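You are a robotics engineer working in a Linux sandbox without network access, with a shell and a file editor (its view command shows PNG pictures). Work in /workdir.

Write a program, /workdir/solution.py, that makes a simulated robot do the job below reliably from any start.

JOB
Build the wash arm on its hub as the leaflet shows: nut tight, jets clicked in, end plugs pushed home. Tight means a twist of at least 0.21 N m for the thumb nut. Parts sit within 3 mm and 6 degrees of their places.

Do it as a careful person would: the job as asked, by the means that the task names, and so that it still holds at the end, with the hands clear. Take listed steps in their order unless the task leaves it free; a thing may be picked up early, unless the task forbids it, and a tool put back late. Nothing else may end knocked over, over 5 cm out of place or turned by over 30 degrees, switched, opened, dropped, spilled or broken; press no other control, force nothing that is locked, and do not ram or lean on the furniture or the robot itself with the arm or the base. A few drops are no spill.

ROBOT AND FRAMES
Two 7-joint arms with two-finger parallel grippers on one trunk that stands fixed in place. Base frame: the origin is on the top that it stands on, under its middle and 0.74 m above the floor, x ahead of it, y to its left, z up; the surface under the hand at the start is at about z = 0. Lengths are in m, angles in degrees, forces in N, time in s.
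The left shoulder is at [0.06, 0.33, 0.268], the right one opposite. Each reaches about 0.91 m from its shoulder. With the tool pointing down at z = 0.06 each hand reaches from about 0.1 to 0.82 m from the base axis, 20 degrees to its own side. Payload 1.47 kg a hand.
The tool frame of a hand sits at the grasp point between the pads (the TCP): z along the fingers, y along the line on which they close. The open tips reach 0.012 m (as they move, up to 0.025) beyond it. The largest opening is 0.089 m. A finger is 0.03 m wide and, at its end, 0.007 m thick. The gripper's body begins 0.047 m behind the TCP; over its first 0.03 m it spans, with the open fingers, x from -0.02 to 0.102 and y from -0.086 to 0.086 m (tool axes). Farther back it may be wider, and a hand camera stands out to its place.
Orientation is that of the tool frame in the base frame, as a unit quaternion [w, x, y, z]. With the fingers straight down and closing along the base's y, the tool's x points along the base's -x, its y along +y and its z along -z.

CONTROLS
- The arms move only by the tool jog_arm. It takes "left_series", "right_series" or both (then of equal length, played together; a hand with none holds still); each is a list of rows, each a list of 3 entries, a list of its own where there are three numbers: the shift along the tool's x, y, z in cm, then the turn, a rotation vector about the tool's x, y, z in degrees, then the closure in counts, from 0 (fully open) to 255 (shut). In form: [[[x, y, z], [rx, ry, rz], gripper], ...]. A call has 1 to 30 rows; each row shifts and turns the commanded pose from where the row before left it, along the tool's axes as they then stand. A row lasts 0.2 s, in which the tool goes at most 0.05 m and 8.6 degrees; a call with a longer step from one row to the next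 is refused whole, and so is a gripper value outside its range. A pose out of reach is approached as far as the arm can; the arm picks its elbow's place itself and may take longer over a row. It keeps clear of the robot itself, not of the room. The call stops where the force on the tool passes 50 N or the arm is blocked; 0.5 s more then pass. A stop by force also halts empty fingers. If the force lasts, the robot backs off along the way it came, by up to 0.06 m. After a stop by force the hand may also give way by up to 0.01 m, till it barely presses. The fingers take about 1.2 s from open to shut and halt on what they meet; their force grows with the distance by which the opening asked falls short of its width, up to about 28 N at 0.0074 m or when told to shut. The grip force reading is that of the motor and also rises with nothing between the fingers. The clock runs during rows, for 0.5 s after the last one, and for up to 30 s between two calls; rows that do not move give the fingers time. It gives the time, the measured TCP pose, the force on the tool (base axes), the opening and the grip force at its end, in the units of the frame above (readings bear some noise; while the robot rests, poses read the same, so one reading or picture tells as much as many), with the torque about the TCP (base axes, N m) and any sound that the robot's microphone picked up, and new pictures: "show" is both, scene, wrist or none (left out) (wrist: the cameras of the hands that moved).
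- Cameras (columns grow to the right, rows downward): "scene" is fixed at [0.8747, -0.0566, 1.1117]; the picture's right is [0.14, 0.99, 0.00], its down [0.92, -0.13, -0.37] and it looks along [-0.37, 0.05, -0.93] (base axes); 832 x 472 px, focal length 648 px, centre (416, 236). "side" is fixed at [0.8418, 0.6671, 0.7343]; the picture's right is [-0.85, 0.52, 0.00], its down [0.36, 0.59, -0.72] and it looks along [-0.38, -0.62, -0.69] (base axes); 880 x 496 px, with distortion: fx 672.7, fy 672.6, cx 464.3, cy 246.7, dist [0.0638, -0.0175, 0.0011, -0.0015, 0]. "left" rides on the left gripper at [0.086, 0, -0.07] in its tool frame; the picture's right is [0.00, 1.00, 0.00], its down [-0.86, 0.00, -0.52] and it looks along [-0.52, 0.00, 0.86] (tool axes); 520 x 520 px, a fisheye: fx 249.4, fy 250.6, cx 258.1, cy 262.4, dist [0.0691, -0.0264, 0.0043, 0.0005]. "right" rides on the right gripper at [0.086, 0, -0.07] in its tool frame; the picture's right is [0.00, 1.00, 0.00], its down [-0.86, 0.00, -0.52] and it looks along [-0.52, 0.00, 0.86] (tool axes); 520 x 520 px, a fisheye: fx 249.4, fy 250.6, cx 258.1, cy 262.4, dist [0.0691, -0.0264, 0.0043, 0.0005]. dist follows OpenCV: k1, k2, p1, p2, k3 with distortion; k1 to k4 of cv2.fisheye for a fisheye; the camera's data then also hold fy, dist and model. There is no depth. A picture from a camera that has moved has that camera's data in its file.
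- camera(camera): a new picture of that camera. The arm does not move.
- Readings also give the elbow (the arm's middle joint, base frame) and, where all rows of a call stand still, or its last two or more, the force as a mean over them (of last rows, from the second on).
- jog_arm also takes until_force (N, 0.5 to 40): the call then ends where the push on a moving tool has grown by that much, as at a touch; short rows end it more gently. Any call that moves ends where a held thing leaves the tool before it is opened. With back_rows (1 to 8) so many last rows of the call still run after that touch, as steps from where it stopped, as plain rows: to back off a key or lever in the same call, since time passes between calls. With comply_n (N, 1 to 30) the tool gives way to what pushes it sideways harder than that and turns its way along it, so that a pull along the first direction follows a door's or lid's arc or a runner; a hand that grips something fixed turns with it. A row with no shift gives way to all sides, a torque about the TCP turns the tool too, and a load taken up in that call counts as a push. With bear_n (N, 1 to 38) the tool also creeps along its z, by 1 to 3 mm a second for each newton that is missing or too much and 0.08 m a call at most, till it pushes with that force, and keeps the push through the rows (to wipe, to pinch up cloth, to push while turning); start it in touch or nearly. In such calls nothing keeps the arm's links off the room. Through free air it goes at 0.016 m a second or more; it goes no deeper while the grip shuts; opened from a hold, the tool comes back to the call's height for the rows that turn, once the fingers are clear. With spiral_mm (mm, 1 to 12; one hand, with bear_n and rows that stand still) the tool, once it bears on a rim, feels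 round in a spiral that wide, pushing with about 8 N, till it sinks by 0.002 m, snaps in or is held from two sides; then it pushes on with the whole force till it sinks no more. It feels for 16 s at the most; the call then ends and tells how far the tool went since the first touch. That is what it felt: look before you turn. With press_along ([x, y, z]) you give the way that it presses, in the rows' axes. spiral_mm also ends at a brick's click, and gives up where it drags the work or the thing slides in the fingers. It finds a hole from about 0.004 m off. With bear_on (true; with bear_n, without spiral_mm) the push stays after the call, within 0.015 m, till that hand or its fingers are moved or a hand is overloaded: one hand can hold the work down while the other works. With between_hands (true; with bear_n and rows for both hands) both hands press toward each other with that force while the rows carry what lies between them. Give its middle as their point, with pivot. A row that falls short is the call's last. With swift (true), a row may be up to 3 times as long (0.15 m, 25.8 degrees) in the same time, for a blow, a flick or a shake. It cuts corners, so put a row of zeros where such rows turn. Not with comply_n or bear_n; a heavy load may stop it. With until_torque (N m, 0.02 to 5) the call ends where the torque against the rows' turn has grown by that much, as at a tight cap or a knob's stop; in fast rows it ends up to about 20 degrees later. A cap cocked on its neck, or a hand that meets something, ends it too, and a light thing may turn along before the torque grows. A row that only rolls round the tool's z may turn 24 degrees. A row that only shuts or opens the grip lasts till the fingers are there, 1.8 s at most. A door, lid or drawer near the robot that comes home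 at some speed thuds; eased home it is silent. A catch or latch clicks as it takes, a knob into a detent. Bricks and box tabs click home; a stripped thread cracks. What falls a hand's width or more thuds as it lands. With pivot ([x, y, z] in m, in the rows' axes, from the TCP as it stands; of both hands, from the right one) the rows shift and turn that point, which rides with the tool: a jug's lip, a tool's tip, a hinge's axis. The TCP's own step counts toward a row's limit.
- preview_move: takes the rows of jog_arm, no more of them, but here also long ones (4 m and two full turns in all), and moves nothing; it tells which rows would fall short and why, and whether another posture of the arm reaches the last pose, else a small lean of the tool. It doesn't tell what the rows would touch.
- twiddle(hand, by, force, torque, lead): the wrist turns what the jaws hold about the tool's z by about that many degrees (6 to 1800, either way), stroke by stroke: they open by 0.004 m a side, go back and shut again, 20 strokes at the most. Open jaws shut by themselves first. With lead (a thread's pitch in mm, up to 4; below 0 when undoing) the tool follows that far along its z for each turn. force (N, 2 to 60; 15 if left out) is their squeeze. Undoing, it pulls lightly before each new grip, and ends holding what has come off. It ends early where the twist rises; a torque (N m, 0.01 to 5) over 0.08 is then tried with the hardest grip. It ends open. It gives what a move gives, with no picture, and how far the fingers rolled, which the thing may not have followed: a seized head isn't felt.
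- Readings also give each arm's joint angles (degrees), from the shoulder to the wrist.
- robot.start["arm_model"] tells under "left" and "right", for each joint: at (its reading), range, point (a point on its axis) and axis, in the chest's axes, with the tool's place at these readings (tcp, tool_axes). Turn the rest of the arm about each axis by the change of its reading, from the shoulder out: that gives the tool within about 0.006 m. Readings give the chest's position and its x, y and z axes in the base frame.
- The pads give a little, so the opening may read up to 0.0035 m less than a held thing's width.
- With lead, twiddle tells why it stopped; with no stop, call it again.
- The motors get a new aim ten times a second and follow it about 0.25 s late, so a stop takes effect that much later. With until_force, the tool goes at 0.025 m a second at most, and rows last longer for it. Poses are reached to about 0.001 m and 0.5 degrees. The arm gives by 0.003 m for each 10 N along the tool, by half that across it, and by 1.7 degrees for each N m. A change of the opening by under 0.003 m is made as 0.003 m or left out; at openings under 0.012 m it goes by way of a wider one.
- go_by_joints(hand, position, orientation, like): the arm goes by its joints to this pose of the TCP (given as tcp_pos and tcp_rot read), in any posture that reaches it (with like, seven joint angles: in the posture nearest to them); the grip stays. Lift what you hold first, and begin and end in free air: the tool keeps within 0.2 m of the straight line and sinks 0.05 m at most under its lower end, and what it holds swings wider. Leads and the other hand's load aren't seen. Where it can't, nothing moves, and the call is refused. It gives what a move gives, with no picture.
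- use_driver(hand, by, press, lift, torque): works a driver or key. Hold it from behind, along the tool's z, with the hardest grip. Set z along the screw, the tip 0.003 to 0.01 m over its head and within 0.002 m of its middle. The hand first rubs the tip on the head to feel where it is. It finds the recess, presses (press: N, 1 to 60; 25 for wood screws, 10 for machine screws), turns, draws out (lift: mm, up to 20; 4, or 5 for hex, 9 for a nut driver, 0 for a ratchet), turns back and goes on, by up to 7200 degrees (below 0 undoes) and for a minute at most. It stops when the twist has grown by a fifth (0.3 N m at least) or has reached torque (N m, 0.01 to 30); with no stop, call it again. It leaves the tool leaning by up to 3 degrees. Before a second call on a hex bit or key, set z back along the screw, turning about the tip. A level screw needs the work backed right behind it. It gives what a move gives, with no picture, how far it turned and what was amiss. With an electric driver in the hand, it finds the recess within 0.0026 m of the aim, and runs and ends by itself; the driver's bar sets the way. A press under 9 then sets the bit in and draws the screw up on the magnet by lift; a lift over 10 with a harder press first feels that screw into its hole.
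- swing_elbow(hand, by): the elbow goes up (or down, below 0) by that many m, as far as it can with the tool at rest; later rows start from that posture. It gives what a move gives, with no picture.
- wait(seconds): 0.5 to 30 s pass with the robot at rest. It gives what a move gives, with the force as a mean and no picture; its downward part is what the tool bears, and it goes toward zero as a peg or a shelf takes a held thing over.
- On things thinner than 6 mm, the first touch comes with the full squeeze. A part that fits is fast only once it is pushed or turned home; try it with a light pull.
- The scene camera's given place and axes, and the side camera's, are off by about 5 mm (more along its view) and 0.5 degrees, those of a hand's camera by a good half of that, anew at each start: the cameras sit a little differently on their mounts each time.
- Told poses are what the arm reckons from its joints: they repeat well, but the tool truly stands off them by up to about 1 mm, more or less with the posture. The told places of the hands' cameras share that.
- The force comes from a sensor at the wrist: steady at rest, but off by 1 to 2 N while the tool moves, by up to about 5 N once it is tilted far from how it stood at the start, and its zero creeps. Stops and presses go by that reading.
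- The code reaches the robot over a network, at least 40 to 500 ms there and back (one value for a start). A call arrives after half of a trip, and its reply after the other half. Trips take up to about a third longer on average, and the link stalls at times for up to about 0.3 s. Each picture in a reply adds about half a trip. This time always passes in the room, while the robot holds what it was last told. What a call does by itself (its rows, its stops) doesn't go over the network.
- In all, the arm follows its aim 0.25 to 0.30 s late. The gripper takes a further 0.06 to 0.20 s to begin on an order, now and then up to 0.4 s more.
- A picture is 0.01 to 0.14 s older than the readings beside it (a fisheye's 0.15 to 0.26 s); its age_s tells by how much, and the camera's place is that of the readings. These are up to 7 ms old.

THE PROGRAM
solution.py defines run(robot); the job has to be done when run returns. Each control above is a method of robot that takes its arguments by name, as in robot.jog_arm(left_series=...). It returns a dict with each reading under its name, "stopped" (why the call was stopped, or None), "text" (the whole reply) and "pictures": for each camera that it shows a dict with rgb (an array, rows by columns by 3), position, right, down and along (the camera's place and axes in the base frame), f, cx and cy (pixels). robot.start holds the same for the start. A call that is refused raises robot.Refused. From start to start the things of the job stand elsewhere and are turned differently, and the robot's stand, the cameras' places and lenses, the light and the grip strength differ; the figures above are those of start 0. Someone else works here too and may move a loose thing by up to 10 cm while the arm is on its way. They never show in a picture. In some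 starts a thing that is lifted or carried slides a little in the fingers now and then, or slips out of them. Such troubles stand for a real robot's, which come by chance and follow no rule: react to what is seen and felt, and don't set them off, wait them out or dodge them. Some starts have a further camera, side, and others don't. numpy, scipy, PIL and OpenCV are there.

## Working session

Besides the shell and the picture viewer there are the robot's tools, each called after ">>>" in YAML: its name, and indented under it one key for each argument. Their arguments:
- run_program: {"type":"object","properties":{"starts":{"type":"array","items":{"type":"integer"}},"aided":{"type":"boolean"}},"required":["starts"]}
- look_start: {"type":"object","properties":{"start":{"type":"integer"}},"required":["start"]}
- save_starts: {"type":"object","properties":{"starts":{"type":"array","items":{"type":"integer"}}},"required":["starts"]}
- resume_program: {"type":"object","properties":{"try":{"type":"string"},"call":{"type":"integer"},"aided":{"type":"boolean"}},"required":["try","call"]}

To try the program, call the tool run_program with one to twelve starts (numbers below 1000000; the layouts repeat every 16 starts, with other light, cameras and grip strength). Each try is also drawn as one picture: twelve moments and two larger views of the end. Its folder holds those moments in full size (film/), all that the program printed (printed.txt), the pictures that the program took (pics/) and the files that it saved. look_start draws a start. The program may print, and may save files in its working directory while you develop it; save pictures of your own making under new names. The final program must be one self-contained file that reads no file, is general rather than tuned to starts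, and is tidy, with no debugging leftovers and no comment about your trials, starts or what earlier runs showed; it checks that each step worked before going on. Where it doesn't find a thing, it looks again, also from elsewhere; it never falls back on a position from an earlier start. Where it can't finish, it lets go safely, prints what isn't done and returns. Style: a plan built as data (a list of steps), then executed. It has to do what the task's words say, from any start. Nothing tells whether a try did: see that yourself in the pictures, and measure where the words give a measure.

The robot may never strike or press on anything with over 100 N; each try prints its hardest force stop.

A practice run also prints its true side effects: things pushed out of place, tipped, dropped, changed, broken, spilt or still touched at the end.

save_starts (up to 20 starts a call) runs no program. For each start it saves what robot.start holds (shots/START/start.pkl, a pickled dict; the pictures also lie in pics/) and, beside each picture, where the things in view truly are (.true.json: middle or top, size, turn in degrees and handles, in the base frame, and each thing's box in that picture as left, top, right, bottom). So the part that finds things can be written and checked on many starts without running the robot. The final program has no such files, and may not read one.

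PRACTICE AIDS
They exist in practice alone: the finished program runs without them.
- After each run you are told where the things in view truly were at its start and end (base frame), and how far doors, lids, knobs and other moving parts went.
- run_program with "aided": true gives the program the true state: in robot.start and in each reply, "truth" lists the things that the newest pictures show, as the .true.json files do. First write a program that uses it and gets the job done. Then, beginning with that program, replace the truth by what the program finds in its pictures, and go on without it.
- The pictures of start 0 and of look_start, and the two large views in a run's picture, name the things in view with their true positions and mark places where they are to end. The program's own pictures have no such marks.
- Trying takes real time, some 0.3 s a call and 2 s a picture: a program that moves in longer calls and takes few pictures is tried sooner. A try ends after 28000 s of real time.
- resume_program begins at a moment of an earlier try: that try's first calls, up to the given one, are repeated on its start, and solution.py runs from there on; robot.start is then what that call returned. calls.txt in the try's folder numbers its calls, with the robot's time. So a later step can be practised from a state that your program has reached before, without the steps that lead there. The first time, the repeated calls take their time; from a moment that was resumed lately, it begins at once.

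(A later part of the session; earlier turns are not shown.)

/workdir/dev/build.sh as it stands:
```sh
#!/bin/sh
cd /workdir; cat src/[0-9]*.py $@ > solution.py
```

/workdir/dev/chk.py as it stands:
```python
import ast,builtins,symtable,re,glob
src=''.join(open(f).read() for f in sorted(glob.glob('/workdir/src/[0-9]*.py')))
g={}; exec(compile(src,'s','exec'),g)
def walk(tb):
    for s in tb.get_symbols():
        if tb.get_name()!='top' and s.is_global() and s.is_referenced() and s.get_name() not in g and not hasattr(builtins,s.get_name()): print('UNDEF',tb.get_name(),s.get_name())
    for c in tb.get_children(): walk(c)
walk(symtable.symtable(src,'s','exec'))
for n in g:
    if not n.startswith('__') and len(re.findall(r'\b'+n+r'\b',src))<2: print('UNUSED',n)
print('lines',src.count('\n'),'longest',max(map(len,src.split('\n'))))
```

```bash
cd /workdir; python3 dev/chk.py; cat src/10_geometry.py src/60_hand.py src/70_bench.py
```

```text
lines 2408 longest 144
"""Builds the dishwasher wash arm on its hub, in the order of the leaflet.

Poses are 4 x 4 matrices in the base frame. Lengths are in metres and angles in degrees; the
tables of part sizes are in millimetres.
"""
from collections import Counter
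from copy import copy
from dataclasses import dataclass, replace
from functools import lru_cache, partial
from itertools import islice, product

import cv2
import numpy as np
from scipy.ndimage import maximum_filter
from scipy.spatial.transform import Rotation

MM = 0.001
X, Y, Z = np.eye(3)


# ---------------------------------------------------------------- geometry

def shift(x=0.0, y=0.0, z=0.0):
    return frame(np.eye(3), (x, y, z))


def turn(axis, degrees):
    return frame(Rotation.from_rotvec(np.radians(degrees) * np.asarray(axis)).as_matrix(), (0, 0, 0))


def frame(axes, origin):
    pose = np.eye(4)
    pose[:3, :3], pose[:3, 3] = np.asarray(axes)[:3, :3], origin
    return pose


def flat(place, yaw=0.0):
    return frame(turn(Z, yaw), place)


def moved(pose, offset):
    """The pose shifted along the base axes."""
    return frame(pose, origin(pose) + offset)


def turned(pose, axis, degrees, about=None):
    """The pose turned about a base axis through a point, by default its own origin."""
    about = origin(pose) if about is None else about
    return shift(*about) @ turn(axis, degrees) @ shift(*-about) @ pose


def nudged(pose, twist):
    """The pose after a small shift and a small turn (radians) about its origin."""
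    return frame(Rotation.from_rotvec(twist[3:]).as_matrix() @ pose[:3, :3], origin(pose) + twist[:3])


def twist_between(start, end):
    rotation = Rotation.from_matrix(end[:3, :3] @ start[:3, :3].T).as_rotvec()
    return np.r_[origin(end) - origin(start), rotation]


def between(start, end, step, degrees):
    """Poses on the straight way from start to end, no further apart than the step and the angle."""
    twist, count = twist_between(start, end), int(max(apart(start, end) / (step, degrees))) + 1
    return [nudged(start, twist * (index + 1) / count) for index in range(count)]


def inverse(pose):
    return frame(pose[:3, :3].T, -pose[:3, :3].T @ origin(pose))


def origin(pose):
    return pose[..., :3, 3]


def apply(pose, points):
    return np.asarray(points) @ pose[:3, :3].T + origin(pose)


def length(vectors):
    return np.sqrt(np.einsum("...i,...i", vectors, vectors))


def unit(vectors):
    return vectors / (length(vectors)[..., None] + 1e-12)


def level(vector):
    return np.array([vector[0], vector[1], 0.0])


def heading(vector):
    return np.degrees(np.arctan2(vector[1], vector[0]))


def toward(yaw):
    return turn(Z, yaw)[:3, 0]


def wrap(degrees, period=360.0):
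    return (degrees + period / 2) % period - period / 2


def tilt(pose):
    return np.degrees(np.arccos(np.clip(pose[2, 2], -1, 1)))


def pointed(pose, direction):
    """The pose turned the shortest way until its z axis points in the direction."""
    normal = np.cross(pose[:3, 2], direction)
    return turned(pose, unit(normal), np.degrees(np.arctan2(length(normal), pose[:3, 2] @ direction)))


def apart(first, second):
    """The distance and the angle between two poses."""
    twist = twist_between(first, second)
    return np.array([length(twist[:3]), np.degrees(length(twist[3:]))])


def box_distance(excess):
    """Signed distance to a box, from how far a point exceeds its half sizes."""
    return length(np.maximum(excess, 0)) + np.minimum(excess.max(-1), 0)


# ---------------------------------------------------------------- moving a hand

STIFFNESS = 2200.0
FIRM_PUSH = 36.0


class Setback(Exception):
    """Something did not go as planned; looking again and trying anew may mend it."""


class Lost(Setback):
    """One of the large things is not where it was believed to be."""


class Refusal(Setback):
    """A move could not be made."""


class Hand:
    """One arm with its gripper and camera. Both hands share the newest readings, and where each kind of part was last seen.

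    aim: the commanded pose; load: the part held, in the tool frame; route: the route that it is on.
    """

    def __init__(self, robot, readings, last_seen, side):
        self.robot, self.readings, self.last_seen, self.side = robot, readings, last_seen, side
        self.linkage = Linkage(robot.start, side)
        self.mount = NOMINAL_MOUNT
        self.closure = 0
        self.overviews = []
        self.picture = self.load = self.route = self.taking_route = None
        self.aim, self.idle_force = self.pose, self.force

    @property
    def pose(self):
        quaternion = np.roll(self.readings[self.side + "_tcp_rot"], -1)
        return frame(Rotation.from_quat(quaternion).as_matrix(), self.readings[self.side + "_tcp_pos"])

    @property
    def posture(self):
        return np.radians(self.readings[self.side + "_joint angles"])

    @property
    def force(self):
        return np.array(self.readings[self.side + "_force"])

    @property
    def contact_force(self):
        return self.force - self.idle_force

    @property
    def opening(self):
        return self.readings[self.side + "_grip_width"]

    def call(self, control, end=None, may_stop=False, **arguments):
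        try:
            reply = getattr(self.robot, control)(**arguments)
        except self.robot.Refused as refusal:
            raise Refusal(str(refusal)) from refusal
        self.readings.update(reply)
        self.aim = self.pose if reply["stopped"] or end is None else end
        if load := self.load:
            self.last_seen[load.kind] = apply(self.pose, load.place)
            if self.opening < 5 * MM or "left the tool" in (reply["stopped"] or ""):
                self.load = None
                raise Setback(f"the {load.kind} slipped out of the fingers")
        if reply["stopped"] and not may_stop:
            raise Setback(reply["stopped"])
        return reply

    def series(self, poses):
        """The argument of jog_arm that leads this hand through the poses."""
        steps = [inverse(start) @ end for start, end in zip([self.aim] + poses, poses)]
        turns = [Rotation.from_matrix(step[:3, :3]).as_rotvec(degrees=True) for step in steps]
        return {self.side + "_series": [[(100 * origin(step)).tolist(), rotation.tolist(), self.closure]
                                        for step, rotation in zip(steps, turns)]}

    def jog(self, poses, **options):
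        if len(poses) > 30:
            self.jog(poses[:-30])
        return self.call("jog_arm", poses[-1], **self.series(poses[-30:]), **options)

    def move(self, target, step=0.025, **options):
        return self.jog(between(self.aim, target, step, 8), **options)

    def trim(self):
        """In free air, brings the record of the commanded pose to within the arm's play of the true one."""
        play = np.repeat([0.55 * MM, 0.005], 3)
        self.aim = nudged(self.pose, np.clip(twist_between(self.pose, self.aim), -play, play))

    def settle(self, target):
        """Moves to a pose in free air, and corrects what the move left over."""
        for _ in range(3):
            self.move(target)
            self.trim()
            if all(apart(self.pose, target) < (1.3 * MM, 0.8)):
                return
        if any(apart(self.pose, target) > (3 * MM, 2)):
            raise Setback("the arm fell short of its pose")

    def snapped(self, places):
        """The nearest places that the tool can take: it moves by whole millimetres."""
        return origin(self.pose) + np.round((places - origin(self.pose)) / MM) * MM

    def feel(self, target, force):
        """Moves gently toward the target until a push of that force, and gives how far it stays short."""
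        self.move(target, max(4 * MM, apart(self.aim, target)[0] / 28), until_force=force, may_stop=True)
        return apart(self.pose, target)[0]

    def tare(self):
        """Notes the force reading at rest in free air."""
        self.jog([self.aim] * 2)
        self.idle_force = self.force

    def open_to(self, opening):
        self.load = None
        closure = int(np.clip(round(255 * (1 - opening / FULL_OPENING)), 0, 255))
        if closure != self.closure:
            self.closure = closure
            self.jog([self.aim])

    def go_by_joints(self, posture, halvings=3):
        """Goes to a posture; a move that is refused is tried again in halves."""
        pose = self.linkage.forward(posture[None])[0][0]
        try:
            self.call("go_by_joints", pose, hand=self.side, position=origin(pose).tolist(), like=np.degrees(posture).tolist(),
                      orientation=np.roll(Rotation.from_matrix(pose[:3, :3]).as_quat(), 1).tolist())
        except Refusal:
            if not halvings:
                raise
            for waypoint in ((self.posture + posture) / 2, posture):
                self.go_by_joints(waypoint, halvings - 1)

    def look(self, target):
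        """Moves to the target and gives the view from there, without the gripper and its load."""
        self.picture = self.jog(between(self.aim, target, 0.025, 8) + [target] * 2, show="wrist")["pictures"][self.side]
        self.trim()
        view = View(self.picture)
        axes = Rotation.from_matrix(view.pose[:3, :3] @ NOMINAL_MOUNT[:3, :3].T).as_matrix()
        tool = frame(axes, origin(self.pose))
        view.pose = tool @ self.mount
        view.mask(hull for thing in gripper(tool, self.opening)[:1] + carried(tool, self.load) for hull in thing.hulls())
        return view


def carried(tool, load):
    return [load.at(tool @ load.pose)] if load else []


def jog_together(hands, steps, rows=1, **options):
    """Shifts one hand or both by a short step each, and keeps them there for the other rows."""
    targets = [moved(hand.aim, step) for hand, step in zip(hands, steps)]
    for hand, target in zip(hands, targets):
        options.update(hand.series([target] * rows))
    reply = hands[0].call("jog_arm", may_stop=True, **options)
    for hand, target in zip(hands, targets):
        hand.aim = hand.pose if reply["stopped"] else target
    return reply


def ease_off(hands):
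    """Lets the hands yield until they hardly push any more."""
    for _ in range(8):
        if max(length(hand.contact_force) for hand in hands) > 3:
            jog_together(hands, [hand.contact_force / STIFFNESS for hand in hands])
    for hand in hands:
        hand.aim = hand.pose


def press(hand, direction, stroke):
    """Raises a hand's push bit by bit; gives whether it met a snap or a firm stop within the stroke."""
    start, snapped, firm, travel = origin(hand.pose), False, 0, 0.0
    for _ in range(60):
        push = -hand.contact_force @ direction
        firm += push > FIRM_PUSH
        if snapped or firm == 2 or travel > stroke:
            break
        error = min(push + 6, FIRM_PUSH + 3) * direction + hand.contact_force
        snapped = "snap" in jog_together([hand], [unit(error) * min(length(error) / STIFFNESS, 3.5 * MM)])["text"]
        before, travel = travel, (origin(hand.pose) - start) @ direction
        firm *= travel - before < 0.7 * MM
    hand.jog([hand.pose], may_stop=True)
    return snapped or firm == 2


def squeeze(left, right, stroke):
    """Presses the hands toward each other, evenly and bit by bit; gives whether both met a firm stop within the stroke.

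    The arms bend aside under load, which would cock what is pushed, so each hand is led back to the line.
    """
    def places():
        return np.array([origin(left.pose), origin(right.pose)])

    def pushes():
        return np.maximum([-left.contact_force, right.contact_force] @ along, 0)

    def close_in(force):
        before, bent = places(), np.array([left.contact_force, right.contact_force]) / STIFFNESS
        steps = np.cross(along, np.cross(start + bent - before, along)) + bent.mean(0) @ along * along
        jog_together([left, right], steps, 6, between_hands=True, bear_n=float(force),
                     pivot=((before[0] - before[1]) / 2 @ right.aim[:3, :3]).tolist())
        return (1, -1) @ (places() - before) @ along

    start, firm = places(), 0
    along = unit(start[1] - start[0])
    for _ in range(20):
        travel = close_in(min(pushes().mean() + 7, FIRM_PUSH + 1.5))
        stroke -= travel
        firm = (firm + (pushes().min() > FIRM_PUSH - 1.5)) * (travel < MM)
        if firm == 2 or stroke < 0:
            break
    for share in (0.67, 0.33) if firm == 2 else ():
        close_in(share * FIRM_PUSH)
    ease_off([left, right])
    return firm == 2


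# ---------------------------------------------------------------- what is where

@dataclass(eq=False)
class Seat:
    """A part's place in the hub's frame, whose x axis runs along the wash arm.

    The part goes in against the z axis of the pose. Counted back from there, it is clear of
    everything at `free`, meets the close fit at `mouth`, and rests at `loose` until forced home.
    A shallow seat has a `rim`: a shift aside by which the part is sure to miss the mouth.
    """
    name: str
    kind: str
    pose: np.ndarray
    free: float
    mouth: float
    loose: float = 0.0
    rim: tuple = None


RING = Seat("bearing ring", "ring", shift(z=0.0345), 0.063, 0.042)
ARM = Seat("wash arm", "arm", shift(z=0.055), 0.054, 0.033)
SPACER = Seat("brass spacer", "spacer", shift(z=0.076), 0.021, 0.021)
NUT = Seat("thumb nut", "nut", shift(z=0.0885), 0.013, 0.013, 0.0075, (0, 0.004, 0))
SIDES = {"first": 1, "second": -1}
JET_SEATS = [Seat(f"{hole} jet on the {side} side", kind, shift(sign * radius, 0, 0.069), 0.008, 0.008, 0.001, (sign * 0.007, 0, 0))
             for hole, kind, radius in (("inner", "blue jet", 0.048), ("middle", "blue jet", 0.089), ("outer", "red jet", 0.130))
             for side, sign in SIDES.items()]
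PLUG_SEATS = [Seat(f"{side} end plug", "plug", shift(sign * 0.164, 0, 0.055) @ turn(Y, sign * 90), 0.027, 0.027, 0.002)
              for side, sign in SIDES.items()]
SEATS = [RING, ARM, SPACER, NUT] + JET_SEATS + PLUG_SEATS

PARKED = np.radians([25, -20, 0, 75, -90, 88, 0])
TABLE = Thing("table", np.eye(4))


class Bench:
    """What the robot knows: the hub, the things that lie about, and how far from home each fitted part is."""

    def __init__(self, robot):
        readings = dict(robot.start)
        self.robot = robot
        self.last_seen = {}
        self.hands = [Hand(robot, readings, self.last_seen, side) for side in ("left", "right")]
        self.hub = None
        self.things = []
        self.short = {}
        self.failed_routes = []
        self.surveys = 0

    def other(self, hand):
        return self.hands[hand is self.hands[0]]

    def known(self, *kinds):
        return [thing for thing in self.things if thing.kind in kinds]

    def missing(self):
        """How many parts of each kind are neither fitted nor known to lie somewhere."""
        wanted = Counter(seat.kind for seat in SEATS if seat not in self.short)
        return wanted - Counter(thing.kind for thing in self.things)

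    def seated(self, seat):
        return Thing(seat.kind, self.hub.pose @ seat.pose @ shift(z=self.short.get(seat, seat.loose)))

    def assembly(self, without=None):
        return [self.hub] + [self.seated(seat) for seat in self.short if seat is not without] if self.hub else []

    def work(self):
        """The hub with all that is fitted but the plugs, as one thing: the rotor, once the wash arm is on."""
        parts = [part.at(inverse(self.hub.pose) @ part.pose) for part in self.assembly() if part.kind != "plug"]
        return Thing("rotor" if ARM in self.short else "hub", self.hub.pose, shape=Group(parts))

    def supports(self):
        return self.known(*TOPS) + [self.hub]

    def surroundings(self, without=None):
        return [Thing(thing.kind, thing.pose, shape=KEEP_OUT.get(thing.kind)) for thing in self.things if thing is not without]

    def obstacles(self, without=None):
        """All that a hand must keep off, without the given part or seat."""
        return [TABLE] + self.surroundings(without) + self.assembly(without)

    def robot_parts(self, other, posture, link="link"):
        """The feet of both arms, and the other hand's arm in the given posture."""
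        feet = [level(arm.linkage.shoulder) + height * Z for arm in self.hands for height in (0.05, 0.12, 0.19, 0.26)]
        links = [Thing("link", flat(centre)) for centre in feet]
        links += [Thing(link, flat(centre)) for centre in other.linkage.balls(posture[None])[0]]
        tool = other.linkage.forward(posture[None])[0][0]
        return links + gripper(tool, other.opening) + carried(tool, other.load)

    def failures(self, route):
        return sum(route.resembles(failed) for failed in self.failed_routes)

    def without(self, part):
        """The bench as it would be with a loose part taken away."""
        bench = copy(self)
        bench.things = [thing for thing in self.things if thing is not part]
        return bench

    def swung(self, degrees):
        """The bench as it would be with the wash arm turned on its hub."""
        bench = copy(self)
        bench.hub = self.hub.at(self.hub.pose @ turn(Z, degrees))
        return bench
```

```bash
cd /workdir; sed -n 1,327p src/80_looking.py
```

```text
# ---------------------------------------------------------------- getting about

def drawn_back(hand):
    """Where a hand gets to when it is drawn straight back to the start of its route."""
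    back = unit(hand.route.back)
    return moved(hand.aim, max(0, (origin(hand.route.hover) - origin(hand.aim)) @ back) * back)


def leave(hand):
    """Draws a hand back along its route and lifts it to travelling height."""
    clear = drawn_back(hand) if hand.route else hand.aim
    hand.route = None
    rise = rise_needed(clear, hand.opening, hand.load)
    poses = between(hand.aim, clear, 0.012, 8) * int(apart(hand.aim, clear)[0] > MM)
    poses += between(clear, moved(clear, rise * Z), 0.025, 8) * int(rise > 3 * MM)
    if poses:
        hand.jog(poses)


def go(bench, hand, posture):
    leave(hand)
    if np.abs(posture - hand.posture).max() > 0.1:
        for waypoint in plan_joint_path(bench, hand, posture):
            hand.go_by_joints(waypoint)


def make_way(bench, hand):
    """Parks a hand; if it is hemmed in, the other one goes first."""
    try:
        go(bench, hand, PARKED)
    except Refusal:
        go(bench, bench.other(hand), PARKED)
        go(bench, hand, PARKED)


def park(bench):
    for hand in bench.hands:
        make_way(bench, hand)


def start_on(bench, route):
    """Brings a hand to the lookout of a route; the other hand makes way unless it is at work."""
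    if not route:
        raise Setback("no hand can get there")
    hand, other = route.hand, bench.other(route.hand)
    if not other.route:
        make_way(bench, other)
    leave(hand)
    if not hand.load:
        hand.open_to(route.opening)
    bench.failed_routes.append(route)
    go(bench, hand, route.posture)
    hand.route = bench.failed_routes.pop()
    return hand


def approach(bench, plan, refresh):
    """Brings a hand to the hover pose of a planned route, looking and planning anew on the way."""
    route = plan()
    for _ in range(4):
        hand, views = start_on(bench, route), []
        for stage in ("lookout", "hover"):
            views.append(hand.look(getattr(route, stage)))
            refresh(hand, views)
            route = plan()
            if not hand.route.resembles(route):
                break
            hand.route = route
        else:
            if not hand.load:
                hand.open_to(route.opening)
            hand.settle(route.hover)
            return hand
        leave(hand)
    raise Setback("things do not stay where they were seen")


# ---------------------------------------------------------------- keeping track of things

# The height of each large thing's origin, and the middles of the strips of the table where it may stand.
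LARGE_THINGS = {"leaflet": (0.136, (0.2,)), "tray": (0, (0.25,)), "board": (0, (0.35, 0.6)), "rest": (0, (0.35, 0.6)),
                "hub": (0, (0.35, 0.6)), "arm": (0.025, (0.35, 0.6))}
GOOD_FIT, FAIR_FIT, LEAST_FIT = 0.5, 0.46, 0.3
FAINTNESS = 0.22  # What a ground of its own colour may take from the score of a part.


def look_round(hand):
    """Views from high over the table, with the camera on three sides; they also calibrate its mount."""
    yaw = -22 * np.sign(hand.linkage.shoulder[1])
    place = level(hand.linkage.shoulder) + 0.38 * toward(yaw) + 0.38 * Z
    hand.open_to(FULL_OPENING)
    views, pictures = [], []
    for roll in (-60, 0, 60):
        postures = hand.linkage.postures(downward(place, yaw + roll))
        hand.go_by_joints(postures[hand.linkage.strain(postures).argmin()])
        views.append(hand.look(hand.aim))
        pictures.append(hand.picture)
    mount = calibrate_mount(pictures)[0]
    for view in views:
        view.pose = view.pose @ inverse(hand.mount) @ mount
    hand.mount, hand.overviews = mount, views
    hand.go_by_joints(PARKED)
    return views


def get_ready(bench):
    for hand in sorted(bench.hands, key=lambda hand: hand.pose[1, 3] * hand.linkage.shoulder[1]):
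        if hand.pose[2, 3] < 0.34:
            hand.move(moved(hand.aim, (0.34 - hand.pose[2, 3]) * Z))
        look_round(hand)


def search_table(kind, views):
    """The best match for a large thing anywhere on the table."""
    height, strips = LARGE_THINGS[kind]
    matches = []
    for y, x in product(sorted(np.arange(-0.875, 0.7, 0.25), key=abs), strips):
        matches.append(search(kind, np.array((x, y, height)), 0.13, views))
        if is_sure(matches[-1], 0.45):
            break
    return best(matches)


def fixed_view(bench, camera):
    return [View(bench.hands[0].call("camera", bench.hands[0].aim, camera=camera)["pictures"][camera])]


def find_large_things(bench):
    """Finds the large things with one camera after another, now and then beginning with another one.

    Gives what looks most like the bare hub, if anything does.
    """
    sources = [partial(fixed_view, bench, "scene")] + [partial(look_round, hand) for hand in reversed(bench.hands)]
    sources += [partial(fixed_view, bench, "side")] * ("side" in bench.robot.start["pictures"])
    first = bench.surveys % 3 == 0
    kinds = [kind for kind in LARGE_THINGS if kind not in ("hub", "arm") or ARM not in bench.short]
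    found = {kind: Thing(kind, np.eye(4)) for kind in kinds}
    for take_views in sources[first:] + sources[:first]:
        views = take_views()
        for kind in kinds:
            if not is_sure(found[kind]):
                found[kind] = best([found[kind], search_table(kind, views)])
        if all(map(is_sure, found.values())):
            break
    found = {kind: thing for kind, thing in found.items() if is_sure(thing) or kind not in ("hub", "arm", "board")}
    if "board" not in found or not (bench.hub or "hub" in found):
        raise Lost("the cameras do not show both the hub and the board")
    leaflet = search("leaflet", found["leaflet"].place, 0.05, [view for hand in bench.hands for view in hand.overviews])
    if is_sure(leaflet, 0.25):
        found["leaflet"] = leaflet
    bench.things = [thing for thing in found.values() if thing.kind != "hub"]
    return found.get("hub")


def find_work(bench, likeness):
    """Finds the hub with all that is on it, by a close look at each place where it may stand."""
    work, scene = bench.work(), fixed_view(bench, "scene")
    squares = [work.place + (x, y, 0) for x, y in product((-0.1, 0.1), repeat=2)]
    whole = best(search(work.kind, square, 0.11, scene, shape=work.shape) for square in squares)
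    foot = best(search("hub", square, 0.11, scene) for square in squares)
    found = replace(work, score=LEAST_FIT)
    for guess in filter(None, (whole, work, foot, likeness)):
        if found.score < GOOD_FIT:
            place_hub(bench, guess)
            views = views_of(bench, guess.place, 0.2)
            place_hub(bench, fit_work(bench, views[:1]))
            found = best([found, fit_work(bench, views)])
    place_hub(bench, found)
    if found.score <= LEAST_FIT:
        raise Lost("no camera shows the hub")


def views_of(bench, place, height=0.11):
    """Two views of a place on the table from a hand over it, from higher up if need be; none if it is out of reach."""
    for rise in (0, 0.06, 0.12):
        tools = [downward(level(place) - 0.03 * toward(yaw) + (height + rise) * Z, yaw) for yaw in range(0, 360, 45)]
        ways = [free_way(bench.obstacles(), tool, 0.03 * Z, FULL_OPENING - 14 * MM) for tool in tools]
        if route := cheapest(reach(bench, hand, ways) for hand in bench.hands):
            hand = start_on(bench, route)
            views = [hand.look(route.lookout), hand.look(route.hover)]
            leave(hand)
            return views
    return []


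def hide_work(bench, views):
    for view in views:
        view.mask(hull for part in bench.assembly()[1:] for hull in part.hulls())


def add_parts(bench, centre, half_size, views, margin=0.0):
    hide_work(bench, views)
    if views:
        bench.things += find_parts(bench.missing(), centre, half_size, views, bench.things + [bench.hub], margin)


def refit(board, views):
    found = fit(board, views, LEVEL_SLACK, reaches=WIDE_REACHES)
    if found.score > GOOD_FIT:
        board.pose = found.pose


def survey(bench):
    """Finds anew all that lies on the table."""
    park(bench)
    bench.surveys += 1
    hub = find_large_things(bench)
    if bench.hub:
        find_work(bench, hub)
    else:
        bench.hub = hub.at(flat(hub.place))
    if bench.missing():
        board = bench.known("board")[0]
        views = [view for x in (-0.06, 0.06) for view in views_of(bench, apply(board.pose, x * X))]
        board.pose = search("board", board.place, 0.1, views).pose
        refit(board, views)
        add_parts(bench, board.place, 0.24, views)


def seek(bench, kind):
    """Looks for a part farther and farther from where one was last seen, and for a fainter and fainter one."""
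    board = bench.known("rest" if kind == "arm" else "board")[0]
    near = level(bench.last_seen.get(kind, board.place))
    across = sorted((board.place[1], bench.hub.place[1]))
    places = [np.array((x, y, 0)) for x in (0.3, 0.45, 0.6) for y in np.arange(across[0] - 0.3, across[1] + 0.3, 0.18)]
    places = [near] + sorted(places, key=lambda place: length(place - near))
    for margin, place in [*product((0, -FAINTNESS / 2), places[:4]), *product((0, -FAINTNESS), places)]:
        if kind == "arm":
            bench.things += filter(None, [find_arm(bench, place, views_of(bench, place, 0.2), margin)])
        else:
            add_parts(bench, place, 0.15, views_of(bench, place, 0.13), margin)
        if bench.known(kind):
            return bench.known(kind)
    raise Setback(f"no {kind} is to be seen")


def find_again(bench, part, views):
    """A small part as the views show it, also if it has been moved some way; else None.

    One view alone tells little of how a part is turned, so it is only asked whether the part is still there.
    """
    found = rated(part, charts_of(part, 5 * MM, views), SHIFT_SLACK, bench.supports())
    if len(views) > 1 or not is_sure(found):
        found = best([replace(found, score=found.score + 0.05 * is_sure(found)), search(part.kind, part.place, 0.012, views, bench.supports())])
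    known = [thing for thing in bench.things if thing is not part] + bench.assembly()
    for stale in range(len(views)):
        if not is_sure(found):
            found = best([found] + find_parts({part.kind: 1}, part.place, 0.13, views[stale:], known))
    return found if is_sure(found, -FAINTNESS) else None


def find_arm(bench, near, views, margin):
    """The wash arm near a place or on the hub's shaft, whichever way up it lies and whatever props it; else None."""
    def is_possible(arm):
        solid = [TABLE] + bench.known("leaflet", "tray", "board")
        return any(view.sees(arm.place) for view in views) and clearance([arm], solid) > -0.012

    def likeliest(guesses):
        return sorted(filter(is_possible, (fit_arm(guess, views) for guess in guesses)), key=lambda found: -found.score)[:3]

    def variants(arm):
        yield from (arm.pose @ shift(slide) for slide in (0, -0.025, 0.025))
        for rise, side in product((0.02, 0.045), (1, -1)):
            yield moved(arm.pose, rise * unit(views[-1].eye - arm.place)) @ turn(Y, side * np.degrees(rise / 0.17))

    guesses = [guess for roll in (0, 90) for guess in arm_guesses(level(near) + 0.022 * Z, 0.18, roll, views, 14)]
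    guesses += [guess for height in (0.055, 0.08) for guess in arm_guesses(bench.hub.place + height * Z, 0.01, 0, views, 3)]
    fits = likeliest(arm.at(pose) for arm in likeliest(bench.known("arm") * bool(views) + guesses) for pose in variants(arm))
    return next((found for found in likeliest(fits) if found.score > FAIR_FIT + margin / 2), None)


def find_arm_again(bench, arm, views):
    """The wash arm as the views show it; else None. One view alone cannot tell how it lies unless its holes show."""
    guesses = [arm, search("arm", arm.place, 0.11, views)]
    found = best(fit(guess, views, [5 * MM, 5 * MM, MM] + [0.05] * 3, reaches=WIDE_REACHES) for guess in guesses)
    if found.score > GOOD_FIT and sign_of_holes(found.pose, views) > 0.15:
        return found
    return find_arm(bench, arm.place, views, -FAINTNESS) if len(views) > 1 else arm


def sight_part(bench, part, views):
    """Updates where a loose part lies, and the boards beside it."""
    bench.last_seen[part.kind] = part.place
    hide_work(bench, views)
    for board in bench.known("board") + [thing for thing in bench.known("tray", "rest") if thing.distance(part.place) < 0.05]:
        refit(board, views)
    found = (find_arm_again if part.kind == "arm" else find_again)(bench, part, views)
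    if not found:
        bench.things.remove(part)
        raise Setback(f"the {part.kind} is not where it was")
    part.pose, part.score = found.pose, found.score


def fit_work(bench, views):
    """The hub with all that is on it, as the views show it; a single view also shows if it was moved far."""
    work = bench.work()
    places, poses = [work.place], [work.pose]
    if len(views) == 1:
        places += [search("hub", work.place + (x, y, 0), 0.06, views).place for x, y in product((-0.055, 0.055), repeat=2)]
        poses += [search("arm", bench.seated(ARM).place, 0.11, views).pose] if ARM in bench.short else []
    near, *others = (fit(work.at(frame(pose, place)), views, LEVEL_SLACK, reaches=WIDE_REACHES) for pose, place in product(poses, places))
    near.score += 0.03
    return best([near] + [found for found in others if views[0].sees(found.place + grid(0.06, 0.03)).mean() > 0.3])


def sight_hub(bench, views):
    """Updates the hub's place and the turn of the wash arm on it."""
    found = fit_work(bench, views)
    if found.score < LEAST_FIT and len(views) > 1:
        found = fit_work(bench, views[-1:])
    if found.score < LEAST_FIT:
        raise Lost("the hub is not where it was")
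    place_hub(bench, found)


def place_hub(bench, found):
    yaw = heading(bench.hub.pose[:3, 0])
    swing = wrap(heading(found.pose[:3, 0]) - yaw, 180) * (found.kind != "hub")
    bench.hub = bench.hub.at(flat(level(found.place), yaw + swing))


def sight_seat(bench, seat, view):
    """Sharpens the hub's place by the edges near the mouth of a seat."""
    mouth = apply(bench.hub.pose @ seat.pose, (seat.mouth + SHAPES[seat.kind].points[:, 2].min()) * Z)
    place_hub(bench, fit(bench.work(), [view], LEVEL_SLACK, weigh=lambda points: 1 / (1 + (length(points - mouth) / 0.04) ** 2)))
```

```bash
cd /workdir; sh dev/build.sh; cp solution.py snap/solution_045_plain.py; mkdir -p snap/045; cp src/*.py snap/045/; grep -n -i "truth\|open(\|pickle\|import " solution.py; python3 -c "import ast;ast.parse(open('solution.py').read())"; df -h /workdir | tail -1; free -m
```

```text
6:from collections import Counter
7:from copy import copy
8:from dataclasses import dataclass, replace
9:from functools import lru_cache, partial
10:from itertools import islice, product
12:import cv2
13:import numpy as np
14:from scipy.ndimage import maximum_filter
15:from scipy.spatial.transform import Rotation
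/dev/vda        252G  4.2G   77G   6% /
               total        used        free      shared  buff/cache   available
Mem:            3984         356        3212          13         653        3628
Swap:              0           0           0
```

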